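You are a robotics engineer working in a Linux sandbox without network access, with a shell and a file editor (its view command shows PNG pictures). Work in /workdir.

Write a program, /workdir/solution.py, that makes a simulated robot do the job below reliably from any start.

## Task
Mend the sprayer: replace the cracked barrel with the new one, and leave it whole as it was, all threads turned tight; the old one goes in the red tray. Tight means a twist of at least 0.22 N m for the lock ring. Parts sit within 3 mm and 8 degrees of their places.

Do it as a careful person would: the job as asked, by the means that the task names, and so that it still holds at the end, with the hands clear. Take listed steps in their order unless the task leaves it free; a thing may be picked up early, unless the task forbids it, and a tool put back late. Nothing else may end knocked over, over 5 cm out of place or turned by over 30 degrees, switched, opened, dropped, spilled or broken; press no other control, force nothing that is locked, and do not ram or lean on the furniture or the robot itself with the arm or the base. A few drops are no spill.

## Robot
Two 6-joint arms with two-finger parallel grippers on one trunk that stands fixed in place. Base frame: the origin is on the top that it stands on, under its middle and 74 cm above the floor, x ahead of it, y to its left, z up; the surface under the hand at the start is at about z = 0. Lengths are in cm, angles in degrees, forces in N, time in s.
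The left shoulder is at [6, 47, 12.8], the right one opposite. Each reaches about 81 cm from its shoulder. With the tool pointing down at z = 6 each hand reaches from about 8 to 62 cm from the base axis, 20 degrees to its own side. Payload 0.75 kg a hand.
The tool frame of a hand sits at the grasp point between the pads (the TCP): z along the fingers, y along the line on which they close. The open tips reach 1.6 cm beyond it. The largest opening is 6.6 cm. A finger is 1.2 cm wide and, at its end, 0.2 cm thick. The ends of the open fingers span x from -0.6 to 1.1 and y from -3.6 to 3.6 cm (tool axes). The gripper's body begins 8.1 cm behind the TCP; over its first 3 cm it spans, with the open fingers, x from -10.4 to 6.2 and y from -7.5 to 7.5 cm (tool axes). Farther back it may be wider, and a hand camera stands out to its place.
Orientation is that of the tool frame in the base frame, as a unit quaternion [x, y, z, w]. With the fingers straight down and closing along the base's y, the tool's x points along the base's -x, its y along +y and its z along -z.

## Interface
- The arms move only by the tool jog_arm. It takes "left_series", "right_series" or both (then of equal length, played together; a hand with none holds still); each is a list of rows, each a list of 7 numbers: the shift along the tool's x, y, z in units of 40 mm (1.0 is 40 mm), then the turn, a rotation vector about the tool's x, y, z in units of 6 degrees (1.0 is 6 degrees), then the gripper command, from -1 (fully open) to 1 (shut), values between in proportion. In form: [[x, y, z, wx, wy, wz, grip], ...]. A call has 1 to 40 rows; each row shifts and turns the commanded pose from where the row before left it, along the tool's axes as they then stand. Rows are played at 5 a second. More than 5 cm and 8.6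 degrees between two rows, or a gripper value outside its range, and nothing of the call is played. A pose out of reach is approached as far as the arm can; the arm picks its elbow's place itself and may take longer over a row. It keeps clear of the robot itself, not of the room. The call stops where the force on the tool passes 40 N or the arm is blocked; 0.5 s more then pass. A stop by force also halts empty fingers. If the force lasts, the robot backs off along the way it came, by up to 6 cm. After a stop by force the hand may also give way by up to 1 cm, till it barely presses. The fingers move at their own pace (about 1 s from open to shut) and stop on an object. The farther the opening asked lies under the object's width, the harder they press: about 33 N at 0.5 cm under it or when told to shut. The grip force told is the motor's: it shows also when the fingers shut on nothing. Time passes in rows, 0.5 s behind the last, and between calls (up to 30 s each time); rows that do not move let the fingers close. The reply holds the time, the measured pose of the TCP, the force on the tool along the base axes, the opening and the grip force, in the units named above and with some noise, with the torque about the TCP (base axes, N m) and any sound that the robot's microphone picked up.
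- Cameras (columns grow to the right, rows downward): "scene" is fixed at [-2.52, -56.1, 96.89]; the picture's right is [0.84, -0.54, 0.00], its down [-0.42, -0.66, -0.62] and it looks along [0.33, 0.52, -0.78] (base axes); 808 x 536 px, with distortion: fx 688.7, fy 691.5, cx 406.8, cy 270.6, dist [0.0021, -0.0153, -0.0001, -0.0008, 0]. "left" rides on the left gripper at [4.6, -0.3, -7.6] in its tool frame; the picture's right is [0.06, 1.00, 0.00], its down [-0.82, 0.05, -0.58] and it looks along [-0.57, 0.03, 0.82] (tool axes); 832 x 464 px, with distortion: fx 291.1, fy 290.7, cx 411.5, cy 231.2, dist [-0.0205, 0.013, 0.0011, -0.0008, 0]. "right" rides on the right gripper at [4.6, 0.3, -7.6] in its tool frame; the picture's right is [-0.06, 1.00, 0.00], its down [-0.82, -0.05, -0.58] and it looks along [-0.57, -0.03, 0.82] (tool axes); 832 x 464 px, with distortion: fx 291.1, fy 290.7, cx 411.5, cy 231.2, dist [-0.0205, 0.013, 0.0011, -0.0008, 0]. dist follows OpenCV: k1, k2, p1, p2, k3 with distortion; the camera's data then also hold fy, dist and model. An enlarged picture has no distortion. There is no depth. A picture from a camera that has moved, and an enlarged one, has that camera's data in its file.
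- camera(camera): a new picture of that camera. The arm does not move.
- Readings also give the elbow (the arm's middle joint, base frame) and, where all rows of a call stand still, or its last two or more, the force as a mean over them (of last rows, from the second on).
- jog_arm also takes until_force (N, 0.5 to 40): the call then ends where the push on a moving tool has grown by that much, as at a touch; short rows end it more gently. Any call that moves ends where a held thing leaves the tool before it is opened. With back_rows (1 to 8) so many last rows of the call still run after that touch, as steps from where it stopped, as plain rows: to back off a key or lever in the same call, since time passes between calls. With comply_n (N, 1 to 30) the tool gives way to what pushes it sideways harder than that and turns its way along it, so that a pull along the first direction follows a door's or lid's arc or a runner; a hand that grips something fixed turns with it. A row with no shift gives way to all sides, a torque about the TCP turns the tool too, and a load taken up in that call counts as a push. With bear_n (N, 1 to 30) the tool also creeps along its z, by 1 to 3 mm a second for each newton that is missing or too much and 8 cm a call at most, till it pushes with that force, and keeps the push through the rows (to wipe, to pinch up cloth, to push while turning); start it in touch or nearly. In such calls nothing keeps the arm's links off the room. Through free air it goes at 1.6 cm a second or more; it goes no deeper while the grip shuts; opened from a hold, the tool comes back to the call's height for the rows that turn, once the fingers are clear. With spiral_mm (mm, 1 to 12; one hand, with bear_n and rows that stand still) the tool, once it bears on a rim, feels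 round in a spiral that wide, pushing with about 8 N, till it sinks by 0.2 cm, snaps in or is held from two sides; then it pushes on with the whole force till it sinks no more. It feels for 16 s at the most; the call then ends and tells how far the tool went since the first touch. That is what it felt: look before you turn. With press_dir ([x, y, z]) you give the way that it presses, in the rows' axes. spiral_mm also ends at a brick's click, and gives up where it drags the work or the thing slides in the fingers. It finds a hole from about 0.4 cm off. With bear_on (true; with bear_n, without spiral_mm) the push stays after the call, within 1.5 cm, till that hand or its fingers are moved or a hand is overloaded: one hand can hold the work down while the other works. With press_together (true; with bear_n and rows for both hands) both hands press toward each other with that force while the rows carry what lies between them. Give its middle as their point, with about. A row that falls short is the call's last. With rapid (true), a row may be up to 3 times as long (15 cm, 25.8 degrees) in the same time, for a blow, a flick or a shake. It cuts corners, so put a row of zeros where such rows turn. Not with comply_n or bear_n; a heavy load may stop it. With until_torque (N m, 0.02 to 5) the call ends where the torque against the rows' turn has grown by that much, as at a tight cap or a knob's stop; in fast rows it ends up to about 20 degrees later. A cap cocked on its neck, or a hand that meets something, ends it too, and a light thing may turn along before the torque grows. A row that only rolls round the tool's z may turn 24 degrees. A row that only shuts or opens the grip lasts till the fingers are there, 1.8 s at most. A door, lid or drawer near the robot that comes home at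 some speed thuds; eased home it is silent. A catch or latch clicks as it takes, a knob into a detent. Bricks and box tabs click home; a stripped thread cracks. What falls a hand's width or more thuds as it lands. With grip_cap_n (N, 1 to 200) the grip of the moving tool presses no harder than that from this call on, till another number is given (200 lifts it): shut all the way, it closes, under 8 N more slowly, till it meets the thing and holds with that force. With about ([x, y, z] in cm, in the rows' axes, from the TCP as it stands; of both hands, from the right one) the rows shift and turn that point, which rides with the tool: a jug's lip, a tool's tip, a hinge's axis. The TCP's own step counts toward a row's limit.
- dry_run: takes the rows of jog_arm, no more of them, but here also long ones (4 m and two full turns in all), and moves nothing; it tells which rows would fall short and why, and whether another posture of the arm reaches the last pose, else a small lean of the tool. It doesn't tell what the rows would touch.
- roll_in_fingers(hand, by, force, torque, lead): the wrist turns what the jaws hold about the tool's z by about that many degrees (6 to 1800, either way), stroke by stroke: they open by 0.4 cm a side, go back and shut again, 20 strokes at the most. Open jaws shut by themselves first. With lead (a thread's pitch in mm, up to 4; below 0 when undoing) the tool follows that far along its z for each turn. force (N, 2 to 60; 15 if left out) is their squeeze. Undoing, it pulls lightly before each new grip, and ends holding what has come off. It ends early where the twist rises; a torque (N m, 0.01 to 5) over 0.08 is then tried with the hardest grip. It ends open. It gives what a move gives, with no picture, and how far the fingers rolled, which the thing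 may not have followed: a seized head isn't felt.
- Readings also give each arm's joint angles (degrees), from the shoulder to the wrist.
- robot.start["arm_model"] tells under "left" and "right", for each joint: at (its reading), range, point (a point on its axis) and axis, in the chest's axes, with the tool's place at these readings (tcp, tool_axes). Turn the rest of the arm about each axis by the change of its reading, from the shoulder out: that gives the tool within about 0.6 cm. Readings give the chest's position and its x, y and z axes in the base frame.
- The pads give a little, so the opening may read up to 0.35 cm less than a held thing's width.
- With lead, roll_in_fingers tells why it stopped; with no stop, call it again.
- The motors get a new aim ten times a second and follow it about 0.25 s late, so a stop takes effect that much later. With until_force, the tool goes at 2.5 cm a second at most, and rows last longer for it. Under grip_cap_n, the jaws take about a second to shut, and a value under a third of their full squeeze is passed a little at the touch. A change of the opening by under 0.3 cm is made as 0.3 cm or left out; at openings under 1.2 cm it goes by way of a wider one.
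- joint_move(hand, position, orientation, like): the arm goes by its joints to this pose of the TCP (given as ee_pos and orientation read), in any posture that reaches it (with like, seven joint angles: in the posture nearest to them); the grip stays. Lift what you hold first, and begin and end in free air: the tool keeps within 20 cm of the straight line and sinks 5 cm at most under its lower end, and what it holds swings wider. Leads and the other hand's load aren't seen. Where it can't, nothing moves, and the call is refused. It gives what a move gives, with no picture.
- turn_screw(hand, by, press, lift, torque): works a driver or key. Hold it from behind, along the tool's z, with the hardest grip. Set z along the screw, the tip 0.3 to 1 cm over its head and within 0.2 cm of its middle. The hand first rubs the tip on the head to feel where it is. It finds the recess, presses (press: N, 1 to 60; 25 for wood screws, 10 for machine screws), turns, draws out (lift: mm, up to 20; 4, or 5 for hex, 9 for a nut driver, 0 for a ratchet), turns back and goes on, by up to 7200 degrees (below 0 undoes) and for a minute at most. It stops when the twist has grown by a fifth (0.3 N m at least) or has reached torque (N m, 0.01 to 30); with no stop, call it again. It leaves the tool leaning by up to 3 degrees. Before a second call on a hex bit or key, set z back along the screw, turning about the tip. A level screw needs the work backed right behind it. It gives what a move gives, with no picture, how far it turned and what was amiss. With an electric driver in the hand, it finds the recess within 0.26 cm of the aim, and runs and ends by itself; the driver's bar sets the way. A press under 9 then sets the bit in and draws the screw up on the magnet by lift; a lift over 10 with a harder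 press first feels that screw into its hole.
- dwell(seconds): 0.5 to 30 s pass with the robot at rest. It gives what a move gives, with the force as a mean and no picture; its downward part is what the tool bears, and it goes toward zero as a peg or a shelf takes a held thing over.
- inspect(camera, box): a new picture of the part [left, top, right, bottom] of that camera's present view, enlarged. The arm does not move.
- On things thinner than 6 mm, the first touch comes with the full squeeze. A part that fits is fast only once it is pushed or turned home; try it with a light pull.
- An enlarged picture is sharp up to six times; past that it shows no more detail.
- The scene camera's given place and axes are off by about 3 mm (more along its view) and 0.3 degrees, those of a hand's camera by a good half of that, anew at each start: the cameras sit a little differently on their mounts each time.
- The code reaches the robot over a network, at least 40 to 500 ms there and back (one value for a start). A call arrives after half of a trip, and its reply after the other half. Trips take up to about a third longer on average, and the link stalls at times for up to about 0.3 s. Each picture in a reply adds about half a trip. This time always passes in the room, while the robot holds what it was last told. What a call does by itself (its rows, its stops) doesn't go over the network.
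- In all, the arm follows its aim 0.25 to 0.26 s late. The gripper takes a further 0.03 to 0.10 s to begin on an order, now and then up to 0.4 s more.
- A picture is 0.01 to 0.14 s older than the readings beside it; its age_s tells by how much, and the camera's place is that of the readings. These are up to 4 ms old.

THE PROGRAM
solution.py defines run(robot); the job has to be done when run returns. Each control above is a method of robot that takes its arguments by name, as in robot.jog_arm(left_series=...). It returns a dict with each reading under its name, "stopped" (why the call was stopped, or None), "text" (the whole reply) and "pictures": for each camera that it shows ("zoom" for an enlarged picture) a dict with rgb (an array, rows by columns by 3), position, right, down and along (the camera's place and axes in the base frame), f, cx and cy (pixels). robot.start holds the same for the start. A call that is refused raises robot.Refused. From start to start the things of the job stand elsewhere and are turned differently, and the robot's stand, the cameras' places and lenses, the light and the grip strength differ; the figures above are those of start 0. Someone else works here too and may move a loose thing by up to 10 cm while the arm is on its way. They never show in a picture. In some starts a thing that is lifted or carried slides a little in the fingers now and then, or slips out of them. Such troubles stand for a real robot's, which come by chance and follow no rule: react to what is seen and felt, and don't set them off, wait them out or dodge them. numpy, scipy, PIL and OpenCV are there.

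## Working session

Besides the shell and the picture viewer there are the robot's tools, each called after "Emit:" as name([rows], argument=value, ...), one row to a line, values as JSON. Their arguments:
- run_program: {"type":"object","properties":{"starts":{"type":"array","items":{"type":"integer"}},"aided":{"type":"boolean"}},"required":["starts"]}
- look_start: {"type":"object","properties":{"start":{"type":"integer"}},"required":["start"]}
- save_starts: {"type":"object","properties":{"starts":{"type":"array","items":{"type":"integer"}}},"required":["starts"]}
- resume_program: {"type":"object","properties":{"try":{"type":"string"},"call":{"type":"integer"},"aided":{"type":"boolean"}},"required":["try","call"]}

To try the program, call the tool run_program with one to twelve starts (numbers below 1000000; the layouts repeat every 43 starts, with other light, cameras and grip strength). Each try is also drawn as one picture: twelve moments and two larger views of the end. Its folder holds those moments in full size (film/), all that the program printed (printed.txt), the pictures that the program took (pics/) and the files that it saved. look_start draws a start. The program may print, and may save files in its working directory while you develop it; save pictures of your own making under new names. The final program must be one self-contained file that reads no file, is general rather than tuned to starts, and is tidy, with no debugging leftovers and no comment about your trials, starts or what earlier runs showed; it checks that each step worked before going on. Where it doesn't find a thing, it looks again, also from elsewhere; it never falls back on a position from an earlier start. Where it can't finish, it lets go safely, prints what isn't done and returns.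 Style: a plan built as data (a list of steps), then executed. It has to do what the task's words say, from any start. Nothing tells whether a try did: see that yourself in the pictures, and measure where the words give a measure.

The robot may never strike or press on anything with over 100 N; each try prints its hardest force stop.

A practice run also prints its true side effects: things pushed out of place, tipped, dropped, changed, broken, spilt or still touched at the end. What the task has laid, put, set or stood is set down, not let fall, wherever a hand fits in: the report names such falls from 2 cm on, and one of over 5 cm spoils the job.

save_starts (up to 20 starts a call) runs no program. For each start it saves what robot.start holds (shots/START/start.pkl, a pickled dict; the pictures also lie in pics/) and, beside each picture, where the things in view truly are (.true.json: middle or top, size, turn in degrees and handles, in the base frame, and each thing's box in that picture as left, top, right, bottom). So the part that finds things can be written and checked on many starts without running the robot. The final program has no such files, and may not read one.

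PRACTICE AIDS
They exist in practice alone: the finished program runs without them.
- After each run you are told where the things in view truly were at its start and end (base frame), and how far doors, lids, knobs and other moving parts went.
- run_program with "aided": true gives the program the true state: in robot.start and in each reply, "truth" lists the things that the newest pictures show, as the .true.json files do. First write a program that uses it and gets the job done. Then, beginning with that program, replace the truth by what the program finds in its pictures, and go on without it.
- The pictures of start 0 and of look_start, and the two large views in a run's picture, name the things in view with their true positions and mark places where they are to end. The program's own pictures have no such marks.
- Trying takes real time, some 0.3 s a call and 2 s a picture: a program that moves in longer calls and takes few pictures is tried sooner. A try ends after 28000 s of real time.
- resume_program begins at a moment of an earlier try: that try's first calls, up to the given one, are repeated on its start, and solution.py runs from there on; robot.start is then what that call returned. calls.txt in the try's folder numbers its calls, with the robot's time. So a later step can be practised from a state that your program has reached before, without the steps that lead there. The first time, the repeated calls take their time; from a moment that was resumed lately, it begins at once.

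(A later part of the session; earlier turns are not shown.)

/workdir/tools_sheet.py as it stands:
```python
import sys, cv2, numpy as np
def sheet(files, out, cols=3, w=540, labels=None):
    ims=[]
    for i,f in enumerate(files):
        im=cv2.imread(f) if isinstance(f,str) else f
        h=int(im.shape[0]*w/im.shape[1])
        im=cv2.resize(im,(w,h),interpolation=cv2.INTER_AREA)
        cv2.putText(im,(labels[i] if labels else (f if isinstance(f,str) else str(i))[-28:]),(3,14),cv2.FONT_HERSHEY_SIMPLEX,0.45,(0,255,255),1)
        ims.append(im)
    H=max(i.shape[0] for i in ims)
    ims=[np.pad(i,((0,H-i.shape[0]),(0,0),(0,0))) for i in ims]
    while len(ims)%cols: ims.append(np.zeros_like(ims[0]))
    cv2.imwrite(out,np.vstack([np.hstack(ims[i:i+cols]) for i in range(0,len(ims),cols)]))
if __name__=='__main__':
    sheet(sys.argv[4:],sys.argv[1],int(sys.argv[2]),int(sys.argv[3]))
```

```bash
cd /workdir; cat src/a_geom.py src/b_shapes.py src/c_parts.py
```

```text
import itertools

import cv2
import numpy as np
from scipy import ndimage
from scipy.spatial.transform import Rotation

UP = np.array([0.0, 0.0, 1.0])


# ---------------------------------------------------------------- geometry (cm, degrees)

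def vec(*values):
    return np.array(values, float)


def unit(v):
    return v / (np.linalg.norm(v, axis=-1, keepdims=True) + 1e-12)


def length(v):
    return float(np.linalg.norm(v))


def wrap(angle):
    return (angle + 180.0) % 360.0 - 180.0


def turn(rotation_vector):
    return cv2.Rodrigues(np.radians(np.asarray(rotation_vector, float)))[0]


def turn_of(matrix):
    return Rotation.from_matrix(matrix).as_rotvec(degrees=True)


def spin(angle):
    return turn([0, 0, angle])


def bearing(v):
    return float(np.degrees(np.arctan2(v[1], v[0])))


def angle_between(a, b):
    return float(np.degrees(np.arctan2(length(np.cross(a, b)), np.dot(a, b))))


def swing(a, b):
    """The shortest rotation that takes direction a to direction b."""
    return turn(unit(np.cross(a, b)) * angle_between(a, b))


class Pose:
    """A place and a set of axes. `a @ b` chains poses, `a(points)` maps points."""

    def __init__(self, p=(0, 0, 0), R=None):
        self.p = np.array(p, float)
        self.R = np.eye(3) if R is None else R

    def __call__(self, points):
        return np.asarray(points, float) @ self.R.T + self.p

    def __matmul__(self, other):
        return Pose(self(other.p), self.R @ other.R)

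    def inverse(self):
        return Pose(-self.p @ self.R, self.R.T)

    def shifted(self, step):
        return Pose(self.p + step, self.R)

    def raised(self, height):
        return self.shifted(height * UP)

    def toward(self, other, share):
        return Pose(self.p + share * (other.p - self.p),
                    turn(share * turn_of(other.R @ self.R.T)) @ self.R)

    def gap(self, other):
        return length(other.p - self.p), length(turn_of(other.R @ self.R.T))

    @property
    def axis(self):
        return self.R[:, 2]

    @property
    def yaw(self):
        return bearing(self.R[:, 0])

    @property
    def tilt(self):
        return angle_between(self.axis, UP)


def standing(x, y, yaw=0.0, z=0.0):
    return Pose((x, y, z), spin(yaw))


def pointing(heading, pitch=90.0, roll=0.0):
    """Tool axes with the fingers toward `heading`, `pitch` below level, the camera underneath."""
    return spin(heading) @ turn([0, pitch + 90, 0]) @ spin(roll)


# ---------------------------------------------------------------- the shapes of things

class Cone:
    """A solid of revolution from a to b, with a radius at each end."""

    def __init__(self, a, b, ra, rb, paint):
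        a, b = vec(*a), vec(*b)
        self.frame = Pose(a, swing(UP, b - a) if length((b - a)[:2]) > 0 else np.eye(3))
        self.height, self.ra, self.rb, self.paint = length(b - a), ra, rb, paint
        self.slope = (rb - ra) / self.height

    def raised(self, height):
        a, b = self.frame.raised(height)([(0, 0, 0), (0, 0, self.height)])
        return Cone(a, b, self.ra, self.rb, self.paint)

    def outline(self, eye, step):
        """Points on the two rims and on the sides as seen from `eye`, and the directions there."""
        points, along = [], []
        for z, radius in ((0.0, self.ra), (self.height, self.rb)):
            a = np.linspace(0, 2 * np.pi, max(8, int(2 * np.pi * radius / step)), endpoint=False)
            points.append(np.c_[radius * np.cos(a), radius * np.sin(a), z + 0 * a])
            along.append(np.c_[-np.sin(a), np.cos(a), 0 * a])
        e = (eye - self.frame.p) @ self.frame.R
        ratio = (self.ra + self.slope * e[2]) / (length(e[:2]) + 1e-9)
        if abs(ratio) < 1:
            count = max(1, int(self.height / step))
            z = (np.arange(count) + 0.5) * self.height / count
            for a in np.arctan2(e[1], e[0]) + np.arccos(ratio) * vec(-1, 1):
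                out = vec(np.cos(a), np.sin(a), 0)
                points.append(np.outer(self.ra + self.slope * z, out) + np.outer(z, UP))
                along.append(np.tile(unit(self.slope * out + UP), (count, 1)))
        return self.frame(np.vstack(points)), np.vstack(along) @ self.frame.R.T

    def depth(self, eye, rays):
        """How far each ray runs from `eye` till it meets the solid."""
        e, d = (eye - self.frame.p) @ self.frame.R, rays @ self.frame.R
        r, dr = self.ra - 0.005 + self.slope * e[2], self.slope * d[:, 2]
        a = d[:, 0] ** 2 + d[:, 1] ** 2 - dr ** 2
        b = d[:, :2] @ e[:2] - r * dr
        with np.errstate(invalid="ignore", divide="ignore"):
            side = (-b - np.sqrt(b * b - a * (e[:2] @ e[:2] - r * r))) / a
            z = e[2] + side * d[:, 2]
            best = np.where((side > 0) & (z >= 0) & (z <= self.height), side, np.inf)
            for z, radius in ((0.0, self.ra), (self.height, self.rb)):
                t = (z - e[2]) / d[:, 2]
                inside = np.hypot(e[0] + t * d[:, 0], e[1] + t * d[:, 1]) < radius - 0.005
                best = np.where(inside & (t > 0) & (t < best), t, best)
        return best

    def distance(self, points):
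        q = (points - self.frame.p) @ self.frame.R
        z = np.clip(q[:, 2], 0, self.height)
        out = np.maximum(np.hypot(q[:, 0], q[:, 1]) - self.ra - self.slope * z, 0)
        return np.hypot(out, q[:, 2] - z)


class Block:
    """A box between two corners."""

    def __init__(self, low, high, paint):
        self.low, self.high, self.paint = vec(*low), vec(*high), paint

    def outline(self, eye, step):
        points, along = [], []
        for k, direction in enumerate(np.eye(3)):
            size = self.high[k] - self.low[k]
            run = np.arange(step / 2, max(size, step), step).clip(0, size)
            for corner in itertools.product(*zip(self.low, self.high)):
                if corner[k] == self.low[k]:
                    points.append(vec(*corner) + np.outer(run, direction))
                    along.append(np.tile(direction, (len(run), 1)))
        return np.vstack(points), np.vstack(along)

    def depth(self, eye, rays):
        with np.errstate(invalid="ignore", divide="ignore"):
            a, b = (self.low + 0.005 - eye) / rays, (self.high - 0.005 - eye) / rays
        enter, leave = np.minimum(a, b).max(axis=1), np.maximum(a, b).min(axis=1)
        return np.where((enter > 0) & (enter < leave), enter, np.inf)

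    def distance(self, points):
        return np.linalg.norm(points - points.clip(self.low, self.high), axis=1)


def lathe(paint, *profile):
    """Upright cones through (height, radius) pairs; two pairs at one height make a step."""
    return [Cone((0, 0, z0), (0, 0, z1), r0, r1, paint)
            for (z0, r0), (z1, r1) in zip(profile, profile[1:]) if z1 > z0]


def distance_to(shape, pose, points):
    local = (points - pose.p) @ pose.R
    return np.min([solid.distance(local) for solid in shape], axis=0)


PAINTS = {  # tones (see View), counted from the table's
    "table": (0.0, 0.0, 0.0),
    "cream": (0.08, 0.05, -0.08),
    "frosted": (0.04, -0.02, -0.05),
    "black": (-0.47, 0.04, -0.02),
    "orange": (-0.06, 0.72, -0.38),
    "yellow": (0.0, 0.1, -1.0),
    "brass": (-0.16, 0.27, -0.8),
    "blue": (-0.28, -0.3, 0.42),
    "brown": (-0.33, 0.26, -0.36),
    "maroon": (-0.4, 0.3, 0.0),
    "red": (-0.18, 0.9, 0.0),
}
PAINT_NAMES = list(PAINTS)
PAINT_TONES = np.array(list(PAINTS.values()))


class Thing:
    """Something on the table. Its shape stands on the origin of its own frame."""

    def __init__(self, name, shape, paint, height, yaws=(0,)):
        self.name, self.shape, self.paint, self.height, self.yaws = name, shape, paint, height, yaws
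        self.middle = height / 2 * UP

    def ways_to_rest(self, x, y):
        return [standing(x, y, yaw) for yaw in self.yaws]


class Part(Thing):
    """A round part of the pump. `seat` is the height of its foot in the sprayer, `mouth` that of
    the rim it goes past. `holds` gives, for each lean of the fingers from its axis, the height
    at which they take it. `width` is the opening read when it is held."""

    def __init__(self, name, shape, paint, height, seat, mouth, holds, width, squeeze):
        super().__init__(name, shape, paint, height)
        self.seat, self.mouth, self.holds, self.width, self.squeeze = seat, mouth, holds, width, squeeze
        self.radius = max(solid.ra for solid in shape)
        self.seated = [solid.raised(seat) for solid in shape]

    def resting(self, x, y, tilt=0.0, yaw=0.0):
        """On the table with its middle over (x, y): upright, lying (tilt 90) or upside down."""
        R = spin(yaw) @ turn([0, tilt, 0])
        level = (self.radius + self.width / 2) / 2 if abs(tilt) == 90 else self.height / 2
        return Pose(vec(x, y, level) - R @ self.middle, R)

    def ways_to_rest(self, x, y):
        lying = [self.resting(x, y, 90, yaw) for yaw in np.arange(0, 360, 22.5)]
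        return [self.resting(x, y), self.resting(x, y, 180)] + lying


def barrel(name, paint):
    shape = (lathe("maroon", (0, 1.45), (0.3, 1.45))
             + lathe(paint, (0.3, 1.44), (8.55, 1.44), (8.55, 1.95), (8.85, 1.95), (8.85, 1.5), (10.6, 1.5))
             + lathe("black", (10.6, 1.08), (10.62, 1.08)))
    holds = {0: 9.9, 15: 10.0, 25: 10.1, 45: 5.0, 55: 5.2, 65: 5.5, 75: 5.8}
    return Part(name, shape, paint, 10.6, seat=7.3, mouth=15.8, holds=holds, width=2.75, squeeze=200)


OLD_BARREL = barrel("cracked barrel", "brown")
NEW_BARREL = barrel("new barrel", "blue")
RING = Part("lock ring", lathe("black", (0, 2.72), (1.8, 2.72), (1.8, 2.05), (2.6, 2.05)), "black", 2.6,
            seat=14.6, mouth=17.9, holds={0: 1.25, 35: 1.2, 55: 1.2, 125: 1.0, 145: 1.0},
            width=5.25, squeeze=200)
PLUNGER = Part("plunger",
               lathe("orange", (0, 1.05), (0.65, 1.05)) + lathe("cream", (0.65, 0.47), (7.1, 0.47))
               + lathe("orange", (7.1, 1.42), (8.65, 1.42), (9.0, 1.27)), "orange", 9.0,
               seat=10.9, mouth=17.9, holds={0: 7.95, 45: 8.0, 55: 8.0, 65: 8.0, 75: 8.0, 125: 7.9},
               width=2.68, squeeze=200)
CUP = Part("dosing cup", lathe("frosted", (0, 2.5), (4.1, 2.19)), "frosted", 4.1,
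           seat=16.5, mouth=19.9, holds={0: 1.9, 35: 2.0, 45: 2.0, 55: 2.0, 125: 2.0, 135: 2.0},
           width=4.65, squeeze=10)
ASSEMBLED = [OLD_BARREL, RING, PLUNGER, CUP]

# The sprayer's handle points along its x.
HANDLE_BAR = vec(8.85, 0.0, 9.3)
HANDLE = [
    Cone((2.6, 0, 13.55), (7.65, 0, 13.55), 0.8, 0.8, "black"),
    Cone((7.65, 0, 13.45), (8.75, 0, 12.25), 0.8, 0.8, "black"),
    Cone((8.85, 0, 6.0), (8.85, 0, 12.25), 0.8, 0.8, "black"),
]
BODY = (lathe("black", (0, 4.9), (0.65, 4.9))
        + lathe("cream", (0.65, 5.3), (9.4, 5.3), (10.6, 5.03), (11.6, 3.9), (12.5, 2.6))
        + lathe("black", (12.5, 2.83), (14.4, 2.83), (14.4, 2.1), (15.8, 2.1))
        + [Block((4.56, -0.7, 14.3), (7.86, 0.7, 14.76), "orange"),
           Cone((-2.6, 0, 13.55), (-7.6, 0, 13.55), 0.51, 0.51, "black"),
           Cone((-7.6, 0, 13.55), (-8.9, 0, 13.55), 0.64, 0.64, "brass"),
           Cone((-8.9, 0, 13.55), (-9.75, 0, 13.55), 0.64, 0.23, "brass"),
           Cone((0, -2.7, 13.5), (0, -3.5, 13.5), 0.45, 0.45, "yellow"),
           Cone((0, -3.5, 13.5), (0, -3.9, 13.5), 0.72, 0.72, "yellow")])
SPRAYER = Thing("sprayer", BODY + HANDLE, "black", 24.0, yaws=range(0, 360, 20))
TRAY = Thing("red tray", [Block((-5, -7.5, 0), (5, 7.5, 2.4), "red")], "red", 2.4, yaws=range(0, 180, 15))
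TRAY_FLOOR = 0.4
```

```bash
cd /workdir; cat src/d_vision.py src/e_kin.py
```

```text
# ---------------------------------------------------------------- seeing

class View:
    """A picture with its camera. Colours are kept as tones: brightness, redness and blueness
    on a log scale, so that steps between two paints depend little on the light."""

    def __init__(self, picture, correction=Pose()):
        axes = np.array([picture["right"], picture["down"], picture["along"]], float).T
        self.pose = correction @ Pose(picture["position"], Rotation.from_matrix(axes).as_matrix())
        self.focus = vec(picture["f"], picture.get("fy", picture["f"]))
        self.centre = vec(picture["cx"], picture["cy"])
        self.lens = np.array(picture.get("dist", np.zeros(5)), float)
        self.rgb = np.asarray(picture["rgb"])
        self.size = vec(self.rgb.shape[1], self.rgb.shape[0])
        self.blocked_at = np.full(self.rgb.shape[:2], 1e3, np.float32)
        smooth = cv2.GaussianBlur(self.rgb.astype(np.float32), (0, 0), 0.9)
        r, g, b = cv2.split(np.log(smooth + 14))
        self.tones = cv2.merge([0.45 * np.log(smooth.mean(axis=2) + 14), r - g, b - g])

    def bend(self, flat):
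        k1, k2, p1, p2, k3 = self.lens
        x, y = flat[..., 0], flat[..., 1]
        rr = np.minimum(x * x + y * y, 4.0)
        gain = 1 + rr * (k1 + rr * (k2 + rr * k3))
        return np.stack([x * gain + 2 * p1 * x * y + p2 * (rr + 2 * x * x),
                         y * gain + 2 * p2 * x * y + p1 * (rr + 2 * y * y)], axis=-1)

    def project(self, points):
        q = (np.asarray(points, float) - self.pose.p) @ self.pose.R
        flat = (q[..., :2] / np.maximum(q[..., 2:], 0.05)).clip(-4, 4)
        return self.bend(flat) * self.focus + self.centre

    def rays(self, pixels):
        bent = (np.asarray(pixels, float) - self.centre) / self.focus
        flat = bent
        for _ in range(4 if self.lens.any() else 0):
            flat = flat + 0.9 * (bent - self.bend(flat))
        return unit(np.concatenate([flat, np.ones_like(flat[..., :1])], axis=-1) @ self.pose.R.T)

    def scale(self, point):
        """Pixels to the centimetre at that point."""
        return self.focus[0] / max((point - self.pose.p) @ self.pose.axis, 1.0)

    def shows(self, points):
        """Which points are in the picture and not behind the robot."""
        pixels = self.project(points)
        inside = ((pixels > 2) & (pixels < self.size - 3)).all(axis=-1)
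        at = np.where(inside[..., None], pixels, 0).astype(int)
        return inside & (np.linalg.norm(points - self.pose.p, axis=-1) < self.blocked_at[at[..., 1], at[..., 0]])

    def sample(self, pixels):
        """Tones at a table of pixels (rows, columns, 2)."""
        return cv2.remap(self.tones, pixels.astype(np.float32), None, cv2.INTER_LINEAR,
                         borderMode=cv2.BORDER_REPLICATE)

    def block_by_balls(self, balls):
        ranges = np.linalg.norm(balls[:, :3] - self.pose.p, axis=1)
        for k in np.argsort(-ranges):
            centre, radius = balls[k, :3], balls[k, 3]
            if (centre - self.pose.p) @ self.pose.axis > 2 * radius:
                cv2.circle(self.blocked_at, self.project(centre).astype(int).tolist(),
                           int(radius * self.scale(centre)) + 1, float(ranges[k] + radius), -1)

    def block_by_hull(self, points):
        hull = cv2.convexHull(self.project(points).astype(np.int32))
        cv2.fillConvexPoly(self.blocked_at, hull, 0.0)
        cv2.polylines(self.blocked_at, [hull], True, 0.0, int(0.025 * self.focus[0]))


def cast(placed, eye, rays):
    """Depth and paint of what each ray meets first, among (shape, pose) pairs."""
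    nearest, paints = np.full(len(rays), np.inf), np.zeros(len(rays), int)
    for shape, pose in placed:
        start, directions = (eye - pose.p) @ pose.R, rays @ pose.R
        for solid in shape:
            depths = solid.depth(start, directions)
            paints[depths < nearest] = PAINT_NAMES.index(solid.paint)
            nearest = np.minimum(nearest, depths)
    return nearest, paints


class Edges:
    """Where a shape at a pose would show a step of colour in a view, and what step.
    `others` are placed shapes that may hide it or lie behind it."""

    def __init__(self, view, shape, pose, others=(), step=0.25):
        eye, own = view.pose.p, [(shape, pose)]
        outlines = [solid.outline((eye - pose.p) @ pose.R, step) for solid in shape]
        points, along = (np.vstack(column) for column in zip(*outlines))
        world = pose(points)
        reach = np.linalg.norm(world - eye, axis=1)
        front = cast(own, eye, unit(world - eye))[0] > reach - 0.06
        points, along, world, reach = points[front], along[front], world[front], reach[front]
        pixels = view.project(world)
        normals = unit(view.project(world + 0.01 * along @ pose.R.T) - pixels)[:, ::-1] * (-1, 1)
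        aside = max(1.5, 0.08 * view.scale(pose.p))
        rays = view.rays(np.vstack([pixels + aside * normals, pixels - aside * normals]))
        depths, paints = (a.reshape(2, -1) for a in cast(own, eye, rays))
        self.possible = max(1, int((paints[0] != paints[1]).sum()))
        other_depths, other_paints = (a.reshape(2, -1) for a in cast(others, eye, rays))
        paints = np.where(np.isinf(depths), other_paints, paints)
        keep = (paints[0] != paints[1]) & (other_depths > reach - 0.5).all(axis=0) & view.shows(world)
        self.points, self.pixels, self.normals = points[keep], pixels[keep], normals[keep]
        change = PAINT_TONES[paints[0, keep]] - PAINT_TONES[paints[1, keep]]
        self.strength = np.linalg.norm(change, axis=1).clip(0.1, 0.6)
        self.either_way = self.strength < 0.15
        self.change = unit(change)

    def __len__(self):
        return len(self.points)

    @property
    def share(self):
        return min(1.0, len(self) / self.possible)

    def match(self, difference):
        """How well tone differences (edges, cases, 3) agree with the steps that are expected."""
        along = np.einsum("eck,ek->ec", difference, self.change)
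        size = np.linalg.norm(difference, axis=2)
        return np.where(self.either_way[:, None], size, 2 * along - size) / self.strength[:, None]

    def best_shift(self, view, radius):
        """The shift of the whole outline, within `radius` pixels, that fits the picture best."""
        gap = max(1.5, radius / 9)
        line = gap * np.arange(-int(radius / gap + 0.01), int(radius / gap + 0.01) + 1)
        shifts = np.stack(np.meshgrid(line, line), axis=-1).reshape(-1, 2)
        at, out = self.pixels[:, None] + shifts, (gap + 0.5) * self.normals[:, None]
        match = (2 * self.match(view.sample(at + out) - view.sample(at - out))).clip(0, 1)
        scores = np.average(match, axis=0, weights=self.strength)
        return shifts[scores.argmax()], float(scores.max())

    def offsets(self, view, radius, width):
        """For each point, how far along its normal the likeliest step lies, and how clear it is."""
        gap = width / 3
        count = int(radius / gap) + 1
        line = np.arange(-count - 3, count + 4) * gap
        tones = view.sample(self.pixels[:, None] + line[:, None] * self.normals[:, None])
        line = line[3:-3]
        broad = self.match(tones[:, 6:] - tones[:, :-6])
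        sharp = self.match(tones[:, 4:-2] - tones[:, 2:-4])
        liking = np.sqrt(broad.clip(0, 1) * sharp.clip(0, None)) * np.exp(-0.5 * (line / radius) ** 2)
        best = liking[:, 1:-1].argmax(axis=1) + 1
        rows = np.arange(len(self))
        before, peak, after = (sharp[rows, best + k] for k in (-1, 0, 1))
        nudge = (0.5 * (after - before) / np.maximum(2 * peak - before - after, 1e-6)).clip(-1, 1)
        return line[best] + gap * nudge, (2.5 * broad[rows, best]).clip(0, 1)


class Fit:
    """A pose found in a picture: `share` of the outline is in sight, `quality` of that is borne out."""

    def __init__(self, pose, quality=0.0, share=0.0):
        self.pose, self.quality, self.share = pose, quality, share
        self.merit = quality * min(1.0, 0.4 + share)

    def __bool__(self):
        return self.merit > 0.5 and self.share > 0.3


def fit_outline(view, shape, guess, pivot, freedom, radius, others=()):
    """Draw a shape's outline onto the picture's edges, from a guess that may be `radius` off.
    `freedom` is how far the guess is trusted: level shift, height, tilt and yaw about `pivot`."""
    level, height, tilt, yaw = freedom
    trust = np.diag(1 / vec(level, level, height, tilt, tilt, yaw) ** 2)

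    def posed(x):
        R = turn(x[3:])
        return Pose(pivot + x[:3] + R @ (guess.p - pivot), R @ guess.R)

    x = np.zeros(6)
    stages = [("shift", radius)] + [("shift", radius / 3)] * (radius > 2) + [("draw", r) for r in (3, 2, 1.4, 1)]
    for kind, reach in stages:
        edges = Edges(view, shape, posed(x), others)
        if len(edges) < 12:
            return Fit(posed(x))
        scale = view.scale(posed(x)(edges.points).mean(axis=0))
        tight = max(1.2, 0.07 * scale)
        if kind == "shift":
            shift = edges.best_shift(view, reach * scale)[0]
            offsets, clear = edges.normals @ shift, np.ones(len(edges))
            noise, softnesses = 0.15 * reach * scale, [1e3]
        else:
            offsets, clear = edges.offsets(view, 2 * reach * tight, max(1.5, 0.05 * scale))
            noise, softnesses = 0.5 * reach * tight, np.geomspace(2, 0.7, 5) * reach * tight
        goals = edges.pixels + offsets[:, None] * edges.normals

        def misses(x):
            return ((goals - view.project(posed(x)(edges.points))) * edges.normals).sum(axis=1)

        miss = misses(x)
        slope = np.array([(miss - misses(x + 0.01 * e)) / 0.01 for e in np.eye(6)]).T
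        for round_, softness in enumerate(softnesses):
            left = miss - slope @ change if round_ else miss
            weight = clear / (1 + (left / softness) ** 2) ** 2 * 30 / len(edges) / noise ** 2
            change = np.linalg.solve(slope.T @ (weight[:, None] * slope) + trust,
                                     slope.T @ (weight * miss) - trust @ x)
        x = x + change
    borne = clear * (np.abs(misses(x)) < 1.3 * tight)
    return Fit(posed(x), float(np.average(borne, weights=edges.strength + 0.2)), edges.share)


# ---------------------------------------------------------------- the robot's build

SHOULDERS = {"left": vec(6, 47, 12.8), "right": vec(6, -47, 12.8)}
MIRRORS = {"left": vec(-1, 1, 1, -1, 1, -1), "right": np.ones(6)}
UPPER_ARM, FOREARM, HAND, ELBOW_BEND = 30.59, 30.0, 19.98, 11.25
JOINT_LOW, JOINT_HIGH = vec(-120, -95, 26, -165, -98, -168), vec(120, 64, 165, 165, 120, 168)
OPEN = 6.6

# Balls (x, y, z, radius) that cover the gripper, in its tool frame; a finger's y counts from its pad.
FINGER_BALLS = np.array([(0.1, 0.2, 1.1, 0.6), (0, 0.4, -0.2, 0.85), (0, 0.8, -1.8, 1.15),
                         (0, 1.3, -3.7, 1.6), (0, 2.0, -6.2, 2.2)])
PALM_BALLS = np.array([(4.4, 0, -8.8, 1.9), (-8.0, 0, -10.4, 3.0), (-4.5, 0, -11.5, 2.4), (0, 0, -14.0, 3.6),
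                       (0, 0, -18.0, 3.6)] + [(0, y, -10.4, 3.2) for y in (-4.8, 0, 4.8)])
# What a finger and its mount hide from the hand's camera.
FINGER_HULLS = [np.array([(0.7, 0, 1.6), (-0.6, 0, 1.6), (0.7, 0.2, 1.6), (1.45, 3.0, -3.6),
                          (-2.0, 0.5, -6.5), (-2.0, 3.0, -6.5)]),
                np.array([(1.85, 1.8, -3.8), (1.85, 6.5, -3.8), (-2.0, 1.8, -6.5), (-2.0, 7.0, -6.5)])]
# The camera post between the arms, and the arms' feet.
TRUNK = [Cone((0, 0, 0), (0, 0, 9.5), 5.3, 4.2, "black"), Cone((0, 0, 8), (-16.5, 0, 56.5), 3.0, 3.0, "black"),
         Cone((-15.5, 0, 56), (-12.5, 0, 73), 4.0, 8.0, "black")]
for _foot in SHOULDERS.values():
    TRUNK += [Cone(_foot * (1, 1, 0), _foot * (1, 1, 0.7), 11.5, 5.0, "black"),
              Block(_foot * (1, 1, 0) - (21, 5.5, 0), _foot * (1, 1, 0) + (0, 5.5, 4.5), "black")]


def about(axis, angles):
    """Rotations about y (axis 1) or z (axis 2), one for each angle."""
    i, j = (axis + 1) % 3, (axis + 2) % 3
    R = np.tile(np.eye(3), (len(angles), 1, 1))
    R[:, i, i] = R[:, j, j] = np.cos(np.radians(angles))
    R[:, j, i] = np.sin(np.radians(angles))
    R[:, i, j] = -R[:, j, i]
    return R


def links(side, postures):
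    """Top of the upper arm, elbow, wrist, TCP and tool axes for rows of six joint angles."""
    q = np.atleast_2d(postures).T
    swung = about(2, q[0])
    top = SHOULDERS[side] + UPPER_ARM * (swung @ about(1, q[1]))[:, :, 2]
    elbow = SHOULDERS[side] + UPPER_ARM * (swung @ about(1, q[1] + ELBOW_BEND))[:, :, 2]
    forearm = swung @ about(1, q[1] + q[2])
    wrist = elbow + FOREARM * forearm[:, :, 2]
    axes = forearm @ about(2, q[3]) @ about(1, q[4]) @ about(2, q[5])
    return top, elbow, wrist, wrist + HAND * axes[:, :, 2], axes


def tool_at(side, posture):
    tcp, axes = links(side, posture)[3:]
    return Pose(tcp[0], axes[0])


def posture_for(side, tool, near=None):
    """Joint angles that reach a pose, or None. Of the wrist's two ways it takes the one
    with the forearm rolled least, or the one nearest to `near`."""
    wrist = tool.p - HAND * tool.axis - SHOULDERS[side]
    cosine = (wrist @ wrist - UPPER_ARM ** 2 - FOREARM ** 2) / (2 * UPPER_ARM * FOREARM)
    if abs(cosine) > 1:
        return None
    bend = np.arccos(cosine)
    lean = (np.arctan2(length(wrist[:2]), wrist[2])
            - np.arctan2(FOREARM * np.sin(bend), UPPER_ARM + FOREARM * np.cos(bend)))
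    arm = vec(bearing(wrist), np.degrees(lean) - ELBOW_BEND, np.degrees(bend) + ELBOW_BEND)
    M = (spin(arm[0]) @ turn([0, arm[1] + arm[2], 0])).T @ tool.R
    hand = vec(bearing(M[:, 2]), np.degrees(np.arccos(np.clip(M[2, 2], -1, 1))), bearing(M[2] * (-1, 1, 0)))
    if abs(wrap(hand[0] - (0 if near is None else near[3]))) > 90:
        hand = wrap(hand * (1, -1, 1) + (180, 0, 180))
    posture = np.r_[arm, hand]
    return posture if (posture > JOINT_LOW).all() and (posture < JOINT_HIGH).all() else None


def arm_balls(side, postures, opening, load=()):
    """Balls that cover the arm in each posture: the fingers first, then the load, then the rest."""
    top, elbow, wrist, tcp, axes = links(side, postures)
    finger = FINGER_BALLS + (0, opening / 2, 0, 0)
    local = np.vstack([finger, finger * (1, -1, 1, 1), np.reshape(load, (-1, 4)), PALM_BALLS])
    hand = tcp[:, None] + local[:, :3] @ axes.transpose(0, 2, 1)
    shares = np.linspace(0, 1, 7)[None, :, None]
    forearm = wrist[:, None] + shares * (elbow - wrist)[:, None]
    upper = top[:, None] + shares * (SHOULDERS[side] - top)[:, None]
    centres = np.concatenate([hand, forearm, upper], axis=1)
    radii = np.r_[local[:, 3], 3.6, 4.4, 4.4, 3.8, 3.8, 4.4, 5.4, 4.6, [3.6] * 6]
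    return np.concatenate([centres, np.broadcast_to(radii[:, None], centres.shape[:2] + (1,))], axis=2)
```

```bash
cd /workdir; cat src/f_bench.py; cat dev/load.py; cat dev/t8.py; cat dev/lib0.py
```

```text
# ---------------------------------------------------------------- what is known of the table

CORNER = vec(-10, -75, 0)
GRID = CORNER + np.stack(np.meshgrid(np.arange(86), np.arange(151), [0], indexing="ij"), axis=-1)[:, :, 0]
GRID_X, GRID_Y = GRID[..., 0], GRID[..., 1]
TABLE_TOP = (GRID_X > -7) & (GRID_X < 62) & (GRID_Y > -62)
UNSEEN, BARE, CLUTTER, WHITE = range(4)
GROUND_HEIGHTS = vec(2.5, 0.0, 4.4, 9.0)
LEAFLET_SLOPE, LEAFLET_HEIGHT = 1.8, 27.5


def cells(points):
    """Indices of the grid cells under some points."""
    at = np.rint(np.asarray(points)[..., :2] - CORNER[:2]).astype(int)
    return at[..., 0].clip(0, GRID.shape[0] - 1), at[..., 1].clip(0, GRID.shape[1] - 1)


class Bench:
    """The places of the things of the job, and a map of whatever else is on the table."""

    def __init__(self):
        self.places = {}
        self.fitted = list(ASSEMBLED)
        self.charts = {"scene": np.zeros(GRID_X.shape, int), "hand": np.zeros(GRID_X.shape, int)}
        self.redraw()

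    def shape(self, thing):
        if thing is SPRAYER:
            return SPRAYER.shape + [solid for part in self.fitted for solid in part.seated]
        return thing.shape

    def placed(self, *but):
        return [(self.shape(thing), pose) for thing, pose in self.places.items() if thing not in but]

    def seat(self, part):
        return self.places[SPRAYER] @ Pose(part.seat * UP)

    def open_ground(self, view):
        """The cells that a view shows from high enough, with no known thing before them."""
        rays = unit(GRID - view.pose.p)
        covered = np.isfinite(cast(self.placed() + [(TRUNK, Pose())], view.pose.p, rays.reshape(-1, 3))[0])
        covered = ndimage.binary_dilation(covered.reshape(GRID_X.shape), np.ones((3, 3)), 2)
        return view.shows(GRID) & (rays[..., 2] < -0.45) & ~covered

    def tones_over(self, view, height=0.0):
        """Tones above every cell, counted from the table's; None if too little table shows."""
        middle = self.open_ground(view) & (GRID_X > 0) & (GRID_X < 42) & (GRID_Y > -30)
        if middle.sum() < 80:
            return None
        table = np.median(view.sample(view.project(GRID))[middle], axis=0)
        return view.sample(view.project(GRID + height * UP)) - table

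    def chart(self, view, source):
        tones = self.tones_over(view)
        if tones is None:
            return
        bright, red, blue = np.moveaxis(cv2.medianBlur(tones, 3), -1, 0)
        bare = (np.hypot(red, blue) < 0.055) & (bright > -0.3)
        white = (np.hypot(red, blue) < 0.25) & (bright > 0.02)
        solid = ndimage.binary_opening(~bare, np.ones((2, 2)))
        seen = self.open_ground(view)
        self.charts[source][seen] = np.where(solid, np.where(white, WHITE, CLUTTER), BARE)[seen]
        self.redraw()

    def redraw(self):
        """Heights from the charts. A wide white patch is a leaflet, which leans back from its foot."""
        self.ground = np.where(self.charts["scene"] != UNSEEN, self.charts["scene"], self.charts["hand"])
        sheet = ndimage.binary_closing((self.ground == WHITE) & (GRID_X > 32), np.ones((5, 5)))
        sheet = ndimage.binary_opening(sheet, np.ones((4, 15)))
        foot = ndimage.minimum_filter1d(np.where(sheet, GRID_X, 62).min(axis=0), 11)
        heights = np.maximum(GROUND_HEIGHTS[self.ground], (LEAFLET_SLOPE * (GRID_X - foot + 2)).clip(0, LEAFLET_HEIGHT))
        self.heights = np.where(sheet & (GRID_X < foot + 3), 4.4, heights)
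        self.room = ndimage.distance_transform_edt(np.arange(42) + 0.5 > self.heights[..., None])
        self.bare_within = ndimage.distance_transform_edt((self.ground == BARE) & TABLE_TOP)

    def hunt(self, view, thing):
        """Search a whole view for a thing: where its colour shows, in every way that it can rest."""
        shape, others = self.shape(thing), self.placed(thing)
        spots = []
        for height in {thing.ways_to_rest(0, 0)[k](thing.middle)[2] for k in (0, -1)}:
            tones = self.tones_over(view, height)
            if tones is None:
                return Fit(Pose())
            paint = vec(*PAINTS[thing.paint])
            alike = np.linalg.norm((tones - paint) * (0.7, 1, 1), axis=2) < 0.1 + 0.35 * length(paint)
            alike &= np.linalg.norm(tones - cv2.blur(tones, (25, 25)), axis=2) > 0.08
            alike &= view.shows(GRID + height * UP) & TABLE_TOP & (self.heights < 12)
            mass = cv2.GaussianBlur(alike.astype(np.float32), (0, 0), 2.0)
            peaks = np.argwhere((mass == ndimage.maximum_filter(mass, 5)) & (mass > 0.07))
            spots += [(mass[i, j], height, GRID[i, j]) for i, j in peaks]
        tried = []
        for _, height, spot in sorted(spots, key=lambda case: -case[0])[:10]:
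            for pose in thing.ways_to_rest(*spot[:2]):
                if abs(pose(thing.middle)[2] - height) < 0.1:
                    edges = Edges(view, shape, pose, others, step=0.6)
                    if len(edges) > 10:
                        score = edges.best_shift(view, 4.0 * view.scale(pose(thing.middle)))[1]
                        tried.append((Fit(pose, score, edges.share).merit, pose))
        fits = [fit_outline(view, shape, pose, pose(thing.middle), (4, 0.4, 3, 15), 4.0, others)
                for _, pose in sorted(tried, key=lambda case: -case[0])[:5]]
        return max(fits, key=lambda fit: fit.merit, default=Fit(Pose()))
import glob,pickle,sys,json,time
sys.path.insert(0,'/workdir')
def source(upto='z'):
    return ''.join(open(f).read() for f in sorted(glob.glob('/workdir/src/*.py')) if f.split('/')[-1][0]<=upto)
open('/workdir/tmp/all.py','w').write(source())
exec(compile(source(),'/workdir/tmp/all.py','exec'))
np.set_printoptions(precision=2,suppress=True,linewidth=170)
from tools_sheet import sheet
def log(n): return pickle.load(open(glob.glob(f'/workdir/runs/{n:03d}_*')[0]+'/log.pkl','rb'))
def start(s): return pickle.load(open(f'/workdir/shots/{s}/start.pkl','rb'))
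def truths(s):
    T={}
    for c in('scene','left','right'):
        for t in json.load(open(f'/workdir/shots/{s}/pics/000_{c}.true.json'))['things']: T[t['name']]=t
    return T
def draw(view,items,crop=True,size=540,others=()):
    im=view.rgb[:,:,::-1].copy(); m=view.blocked_at<999; im[m]=im[m]//4*3+np.array([40,0,0],np.uint8)
    E=[Edges(view,s,p,others,step=.2) for s,p in items]; px=np.vstack([e.pixels for e in E]+[np.zeros((0,2))])
    lo,hi=(px.min(0),px.max(0)) if crop and len(px) else (np.zeros(2),view.size)
    mid=(lo+hi)/2; w=max(hi[0]-lo[0],(hi[1]-lo[1])*1.33)*(1.15 if crop else 1)+8; k=size/w
    M=np.array([[k,0,size/2-k*mid[0]],[0,k,size*.375-k*mid[1]]]); im=cv2.warpAffine(im,M,(size,int(size*.75)),flags=cv2.INTER_CUBIC)
    for u in px@M[:,:2].T+M[:,2]: cv2.circle(im,(int(u[0]*8),int(u[1]*8)),7 if crop else 4,(0,255,0),-1,cv2.LINE_AA,3)
    return im
def truth(e,name):
    for t in e['truth'] or []:
        if t['name']==name: return t
def qof(st,h): return np.delete(st[h+'_joint angles'],2)*MIRRORS[h]
def tool(st,h): return Pose(st[h+'_ee_pos'],Rotation.from_quat(st[h+'_orientation']).as_matrix())
from load import *
names={SPRAYER:'hand sprayer',TRAY:'red tray',NEW_BARREL:'barrel'}
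ims=[];maps=[]
for s in range(20):
    st=start(s); v=View(st['pictures']['scene']); T=truths(s); b=Bench()
    for h in('left','right'): v.block_by_balls(arm_balls(h,qof(st,h),6.6)[0]+(0,0,0,.6))
    o='%2d '%s
    for th in names:
        t0=time.time(); f=b.hunt(v,th); t=T.get(names[th])
        if f: b.places[th]=f.pose
        o+='| %s q%.2f s%.2f %.1fs '%('ok' if f else '--',f.quality,f.share,time.time()-t0)
        if t: o+='%s y%4.0f t%3.0f '%((f.pose(th.middle if th is not SPRAYER else vec(.12,0,7.9))-t['centre']).round(1),wrap(f.pose.yaw-t['yaw']) if th is not NEW_BARREL else 0,f.pose.tilt)
    print(o); b.chart(v,'scene')
    im=draw(v,b.placed(),crop=False,size=500)
    m=np.array([(90,60,60),(200,200,200),(0,140,255),(255,255,255)],np.uint8)[b.ground]; m[b.heights>9]=np.array([255,0,255])*(b.heights[b.heights>9,None]/30)
    ims.append(im); maps.append(cv2.resize(m[::-1,::-1],None,fx=3,fy=3,interpolation=0))
sheet(ims,'/workdir/tmp/b.png',4,500); sheet(maps,'/workdir/tmp/a.png',4,453)
import numpy as np, pickle
from kin import *
class Rig:
    def __init__(s,robot):
        s.robot=robot; s.log=[]; s.last=robot.start
        s.cmd={h:s.pose(h) for h in('left','right')}
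        s.grip={h:(-1. if robot.start[h+'_grip_width']>6.4 else 1.) for h in('left','right')}
    def pose(s,h): return np.array(s.last[h+'_ee_pos'],float),Ro.from_quat(s.last[h+'_orientation']).as_matrix()
    def take(s,r):
        if 'left_ee_pos' in r: s.last=r
        return r
    def show(s,tag,h='left'):
        r=s.last;p,R=s.pose(h)
        print(tag,h,r['time'],p,np.round(R[:,2],3),'F',r[h+'_contact_force'],'M',r[h+'_moment'],'w',r[h+'_grip_width'],r[h+'_gripper_force'],r[h+'_joint angles'],r['stopped'], [ (k,v) for k,v in r.items() if 'sound' in k or 'heard' in k])
    def rows(s,h,dp,dR,speed=3.,turn=8.,n=None):
        p,R=s.cmd[h]; w=rotvec(dR)
        n=n or int(max(1,np.ceil(np.linalg.norm(dp)/speed),np.ceil(np.linalg.norm(w)/turn)))
        out=[]
        for i in range(n):
            out.append([*(R.T@dp/n/4),*(R.T@w/n/6),s.grip[h]]); R=rot(w/n)@R
        s.cmd[h]=(p+dp,R)
        return [[float(x) for x in r] for r in out]
    def shift(s,h,dp,dR=np.eye(3),speed=3.,turn=8.,n=None,still=0,**kw):
        rows=s.rows(h,np.asarray(dp,float),dR,speed,turn,n)+[[0,0,0,0,0,0,s.grip[h]]]*still
        for i in range(0,len(rows),40):
            r=s.take(s.robot.jog_arm(**{h+'_series':rows[i:i+40]},**kw))
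            if r['stopped']: s.cmd[h]=s.pose(h); break
        return r
    def goto(s,h,p,R=None,fix=1,**kw):
        for i in range(1+fix):
            p0,R0=s.pose(h)
            r=s.shift(h,np.asarray(p)-p0,np.eye(3) if R is None else R@R0.T,**kw)
        return r
    def jm(s,h,p,R,like=None):
        kw={} if like is None else {'like':[float(x) for x in like]}
        r=s.take(s.robot.joint_move(hand=h,position=[float(x) for x in p],orientation=[float(x) for x in Ro.from_matrix(R).as_quat()],**kw))
        s.cmd[h]=(np.array(p,float),R); return r
    def setgrip(s,h,w,n=1,**kw):
        s.grip[h]=float(np.clip(1-2*w/6.6,-1,1))
        return s.take(s.robot.jog_arm(**{h+'_series':[[0,0,0,0,0,0,s.grip[h]]]*n},**kw))
    def snap(s,cam,tag='',box=None):
        r=s.robot.camera(camera=cam) if box is None else s.robot.inspect(camera=cam,box=[int(b) for b in box])
        pic=r['pictures'][cam if box is None else 'zoom']
        s.log.append(dict(tag=tag,cam=cam,box=box,pic=pic,truth=r.get('truth'),state={k:v for k,v in s.last.items() if k not in('pictures','text','truth')}))
        return pic
    def save(s): pickle.dump(s.log,open('log.pkl','wb'))
def tr(g,cam='scene',tag='',box=None,quiet=False):
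    g.snap(cam,tag,box)
    T=[t for t in g.log[-1]['truth'] or [] if not any(w in t['name'] for w in('trap','leaf','lure','scrap','tray'))]
    if not quiet: 
        seen=g.__dict__.setdefault('seen',{}); new=[(t['name'],t.get('centre'),t['yaw'],t.get('tilt')) for t in T]
        print('  TRUTH',tag,[n for n in new if seen.get(n[0])!=n]); seen.update({n[0]:n for n in new})
    return {t['name']:t for t in T}
from cam import Cam
def zs(g,P,r,tag,quiet=False):
    c=Cam(g.scene); u=c.proj(P)[0]; d=r*c.K[0,0]/np.linalg.norm(np.array(P)-c.t)
    return tr(g,'scene',tag,[max(0,u[0]-1.5*d),max(0,u[1]-d),min(808,u[0]+1.5*d),min(536,u[1]+d)],quiet)
def short(r,h='left'):
    print('   |',' | '.join(l for l in r['text'].split('\n') if not l.startswith(('chest','right_' if h=='left' else 'left_')) and 'elbow' not in l and 'contact_force' not in l and 'orientation' not in l and 'joint' not in l).replace(h+'_','')[:230])
def roll(g,deg,dz=0,step=12,still=0,**kw):
    n=int(np.ceil(abs(deg)/step))
    r=g.take(g.robot.jog_arm(left_series=[[0,0,dz/n/4,0,0,deg/n/6,g.grip['left']]]*n+[[0,0,0,0,0,0,g.grip['left']]]*still,**kw))
    p,R=g.cmd['left']; g.cmd['left']=(p+R[:,2]*dz,R@rot([0,0,deg]))
    if r['stopped']: g.cmd['left']=g.pose('left')
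    print('  roll',deg,r['time'],r['left_ee_pos'],'q7',r['left_joint angles'][6],'F',r['left_contact_force'],'M',r['left_moment'],'w',r['left_grip_width'],'| R',r['right_contact_force'],r['right_moment'][2],[l for l in r['text'].split('\n') if not l.startswith(('left_','right_','chest','time','left joints'))])
    return r
E=np.array([0,0,1.])
```

View /workdir/start0/pics/000_scene.png

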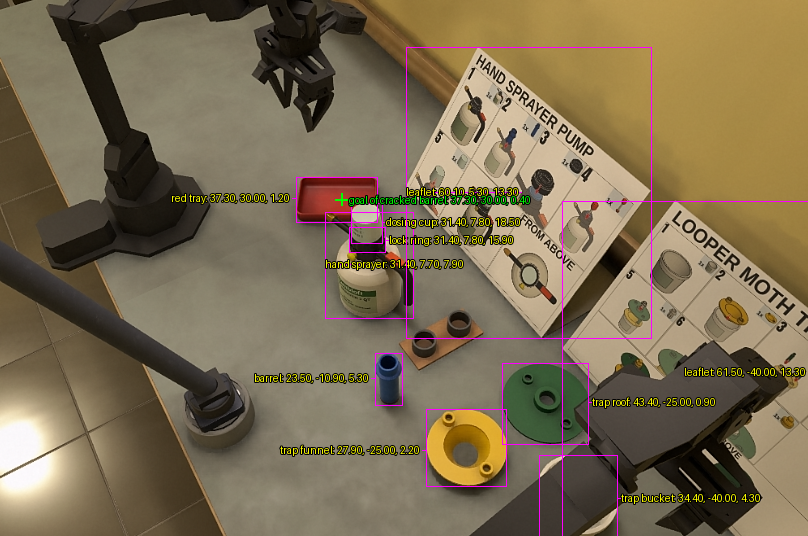

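```bash
cd /workdir; cat solution.py; cat runs/011_start0/calls.txt | head -80; ls runs/011_start0; cat shots/0/pics/000_scene.true.json | python3 -m json.tool --compact | head -c 5000
```

```text
import sys; sys.path.insert(0,'/workdir/dev')
from lib0 import *
def xy(T,n): return np.array([*T[n]['centre'][:2],0])
B=[380,40,470,100]
def run(robot):
    robot.start.update(robot.dwell(seconds=.5))
    g=Rig(robot); g.scene=g.snap('scene'); R=ori(0)
    g.goto('left',[30.3,14.2,19],ori(120),speed=.5)
    for i in range(6):
        short(g.shift('left',-.5*E,speed=.25,still=2))
        if g.last['left_mean force'][2]>8: break
    tr(g,'left','ring on',B)
    for i in range(8):
        r=roll(g,180,.15,step=6,until_torque=.15); T=tr(g,'left','turned',B); print(T['lock ring']['foot_top_z'])
        if r['stopped']: break
        g.setgrip('left',6.6); roll(g,-180,step=20); g.setgrip('left',0)
    for i in range(8):
        r=roll(g,1.5,step=2,still=2)
        if abs(r['left_moment'][2])>.5: break
    T=tr(g,'left','tight',B); print(T['lock ring'])
    g.save()
1 2.6 s joint_move
2 4.1 s jog_arm
3 6.1 s jog_arm
4 7.4 s jog_arm
5 8.1 s camera
6 10.3 s jog_arm
7 11.5 s jog_arm
8 12.0 s camera
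9 14.1 s jog_arm
10 14.6 s camera
11 15.4 s camera
12 18.3 s jog_arm
13 18.8 s camera
14 21.6 s jog_arm
15 22.2 s camera
16 26.3 s jog_arm
17 26.8 s camera
18 27.5 s camera
19 29.4 s dwell
20 30.0 s camera
21 31.9 s jog_arm
22 33.1 s jog_arm
23 33.5 s camera
24 34.2 s inspect
25 35.9 s jog_arm
26 37.1 s jog_arm
27 37.6 s camera
28 40.1 s jog_arm
29 41.3 s jog_arm
30 41.8 s camera
31 42.6 s inspect
32 45.4 s jog_arm
33 46.0 s camera
34 48.0 s jog_arm
35 49.8 s jog_arm
36 51.6 s jog_arm
37 53.5 s jog_arm
38 55.3 s jog_arm
39 57.0 s jog_arm
40 59.0 s jog_arm
41 60.7 s jog_arm
42 61.3 s inspect
43 62.0 s camera
44 63.7 s jog_arm
45 65.0 s jog_arm
46 65.5 s camera
47 66.3 s inspect
48 68.9 s jog_arm
49 70.2 s jog_arm
50 72.9 s jog_arm
51 74.1 s jog_arm
52 74.7 s camera
53 76.8 s jog_arm
54 78.7 s jog_arm
55 80.5 s jog_arm
56 82.3 s jog_arm
57 84.2 s jog_arm
58 85.9 s jog_arm
59 87.7 s jog_arm
60 88.2 s camera
61 90.1 s jog_arm
62 91.7 s jog_arm
63 92.2 s camera
64 95.0 s jog_arm
65 96.2 s jog_arm
66 98.5 s jog_arm
67 99.8 s jog_arm
68 100.3 s camera
69 101.0 s inspect
70 101.7 s inspect
71 103.5 s dwell
72 104.0 s camera
73 106.5 s jog_arm
74 108.1 s jog_arm
75 109.4 s jog_arm
76 109.9 s camera
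77 111.9 s jog_arm
78 113.1 s jog_arm
79 114.7 s jog_arm
80 115.2 s camera
calls.txt
film
film.png
log.pkl
pics
printed.txt
solution.py
{"time_s":0.0,"things":[{"name":"hand sprayer","centre":[31.4,7.7,7.9],"size":[19.7,10.6,15.8],"yaw":-76.0,"tilt":0,"foot_top_z":[0.0,15.8],"box":[325,212,413,318]},{"name":"barrel","centre":[23.5,-10.9,5.3],"size":[3.9,3.9,10.6],"yaw":38.0,"tilt":0,"foot_top_z":[0.0,10.6],"box":[375,353,402,405]},{"name":"dosing cup","centre":[31.4,7.8,18.5],"size":[5.0,5.0,4.1],"yaw":-76.0,"tilt":0,"foot_top_z":[16.5,20.6],"box":[351,203,382,243]},{"name":"lock ring","centre":[31.4,7.8,15.9],"size":[5.5,5.5,2.6],"yaw":-76.0,"tilt":0,"foot_top_z":[14.6,17.2],"box":[349,227,385,252]},{"name":"scrap","top":[37.3,30.0,0.4],"size":[9.4,14.4],"yaw":-123.0},{"name":"trap bucket","centre":[34.4,-40.0,4.3],"size":[10.5,10.5,8.5],"yaw":-90.0,"tilt":0,"foot_top_z":[0.0,8.5],"box":[539,455,617,544]},{"name":"lure basket","centre":[28.9,-57.5,2.2],"size":[3.2,3.2,4.3],"yaw":-90.0,"tilt":0,"foot_top_z":[0.0,4.3]},{"name":"red tray","centre":[37.3,30.0,1.2],"size":[10.0,15.0,2.4],"yaw":-123.0,"tilt":0,"foot_top_z":[0.0,2.4],"box":[296,177,377,222]},{"name":"trap funnel","centre":[27.9,-25.0,2.2],"size":[11.6,11.6,4.3],"yaw":-90.0,"tilt":0,"foot_top_z":[0.0,4.3],"box":[426,409,506,486]},{"name":"leaflet","centre":[61.5,-40.0,13.3],"size":[42.0,19.3,26.5],"yaw":-90.0,"tilt":0,"foot_top_z":[0.0,26.5],"box":[562,201,814,544]},{"name":"trap roof","centre":[43.4,-25.0,0.9],"size":[13.6,13.6,1.7],"yaw":-90.0,"tilt":0,"foot_top_z":[0.0,1.7],"box":[502,363,588,444]},{"name":"leaflet","centre":[60.1,5.3,13.3],"size":[42.0,19.3,26.5],"yaw":-91.0,"tilt":0,"foot_top_z":[0.0,26.5],"box":[406,47,651,338]}]}
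```

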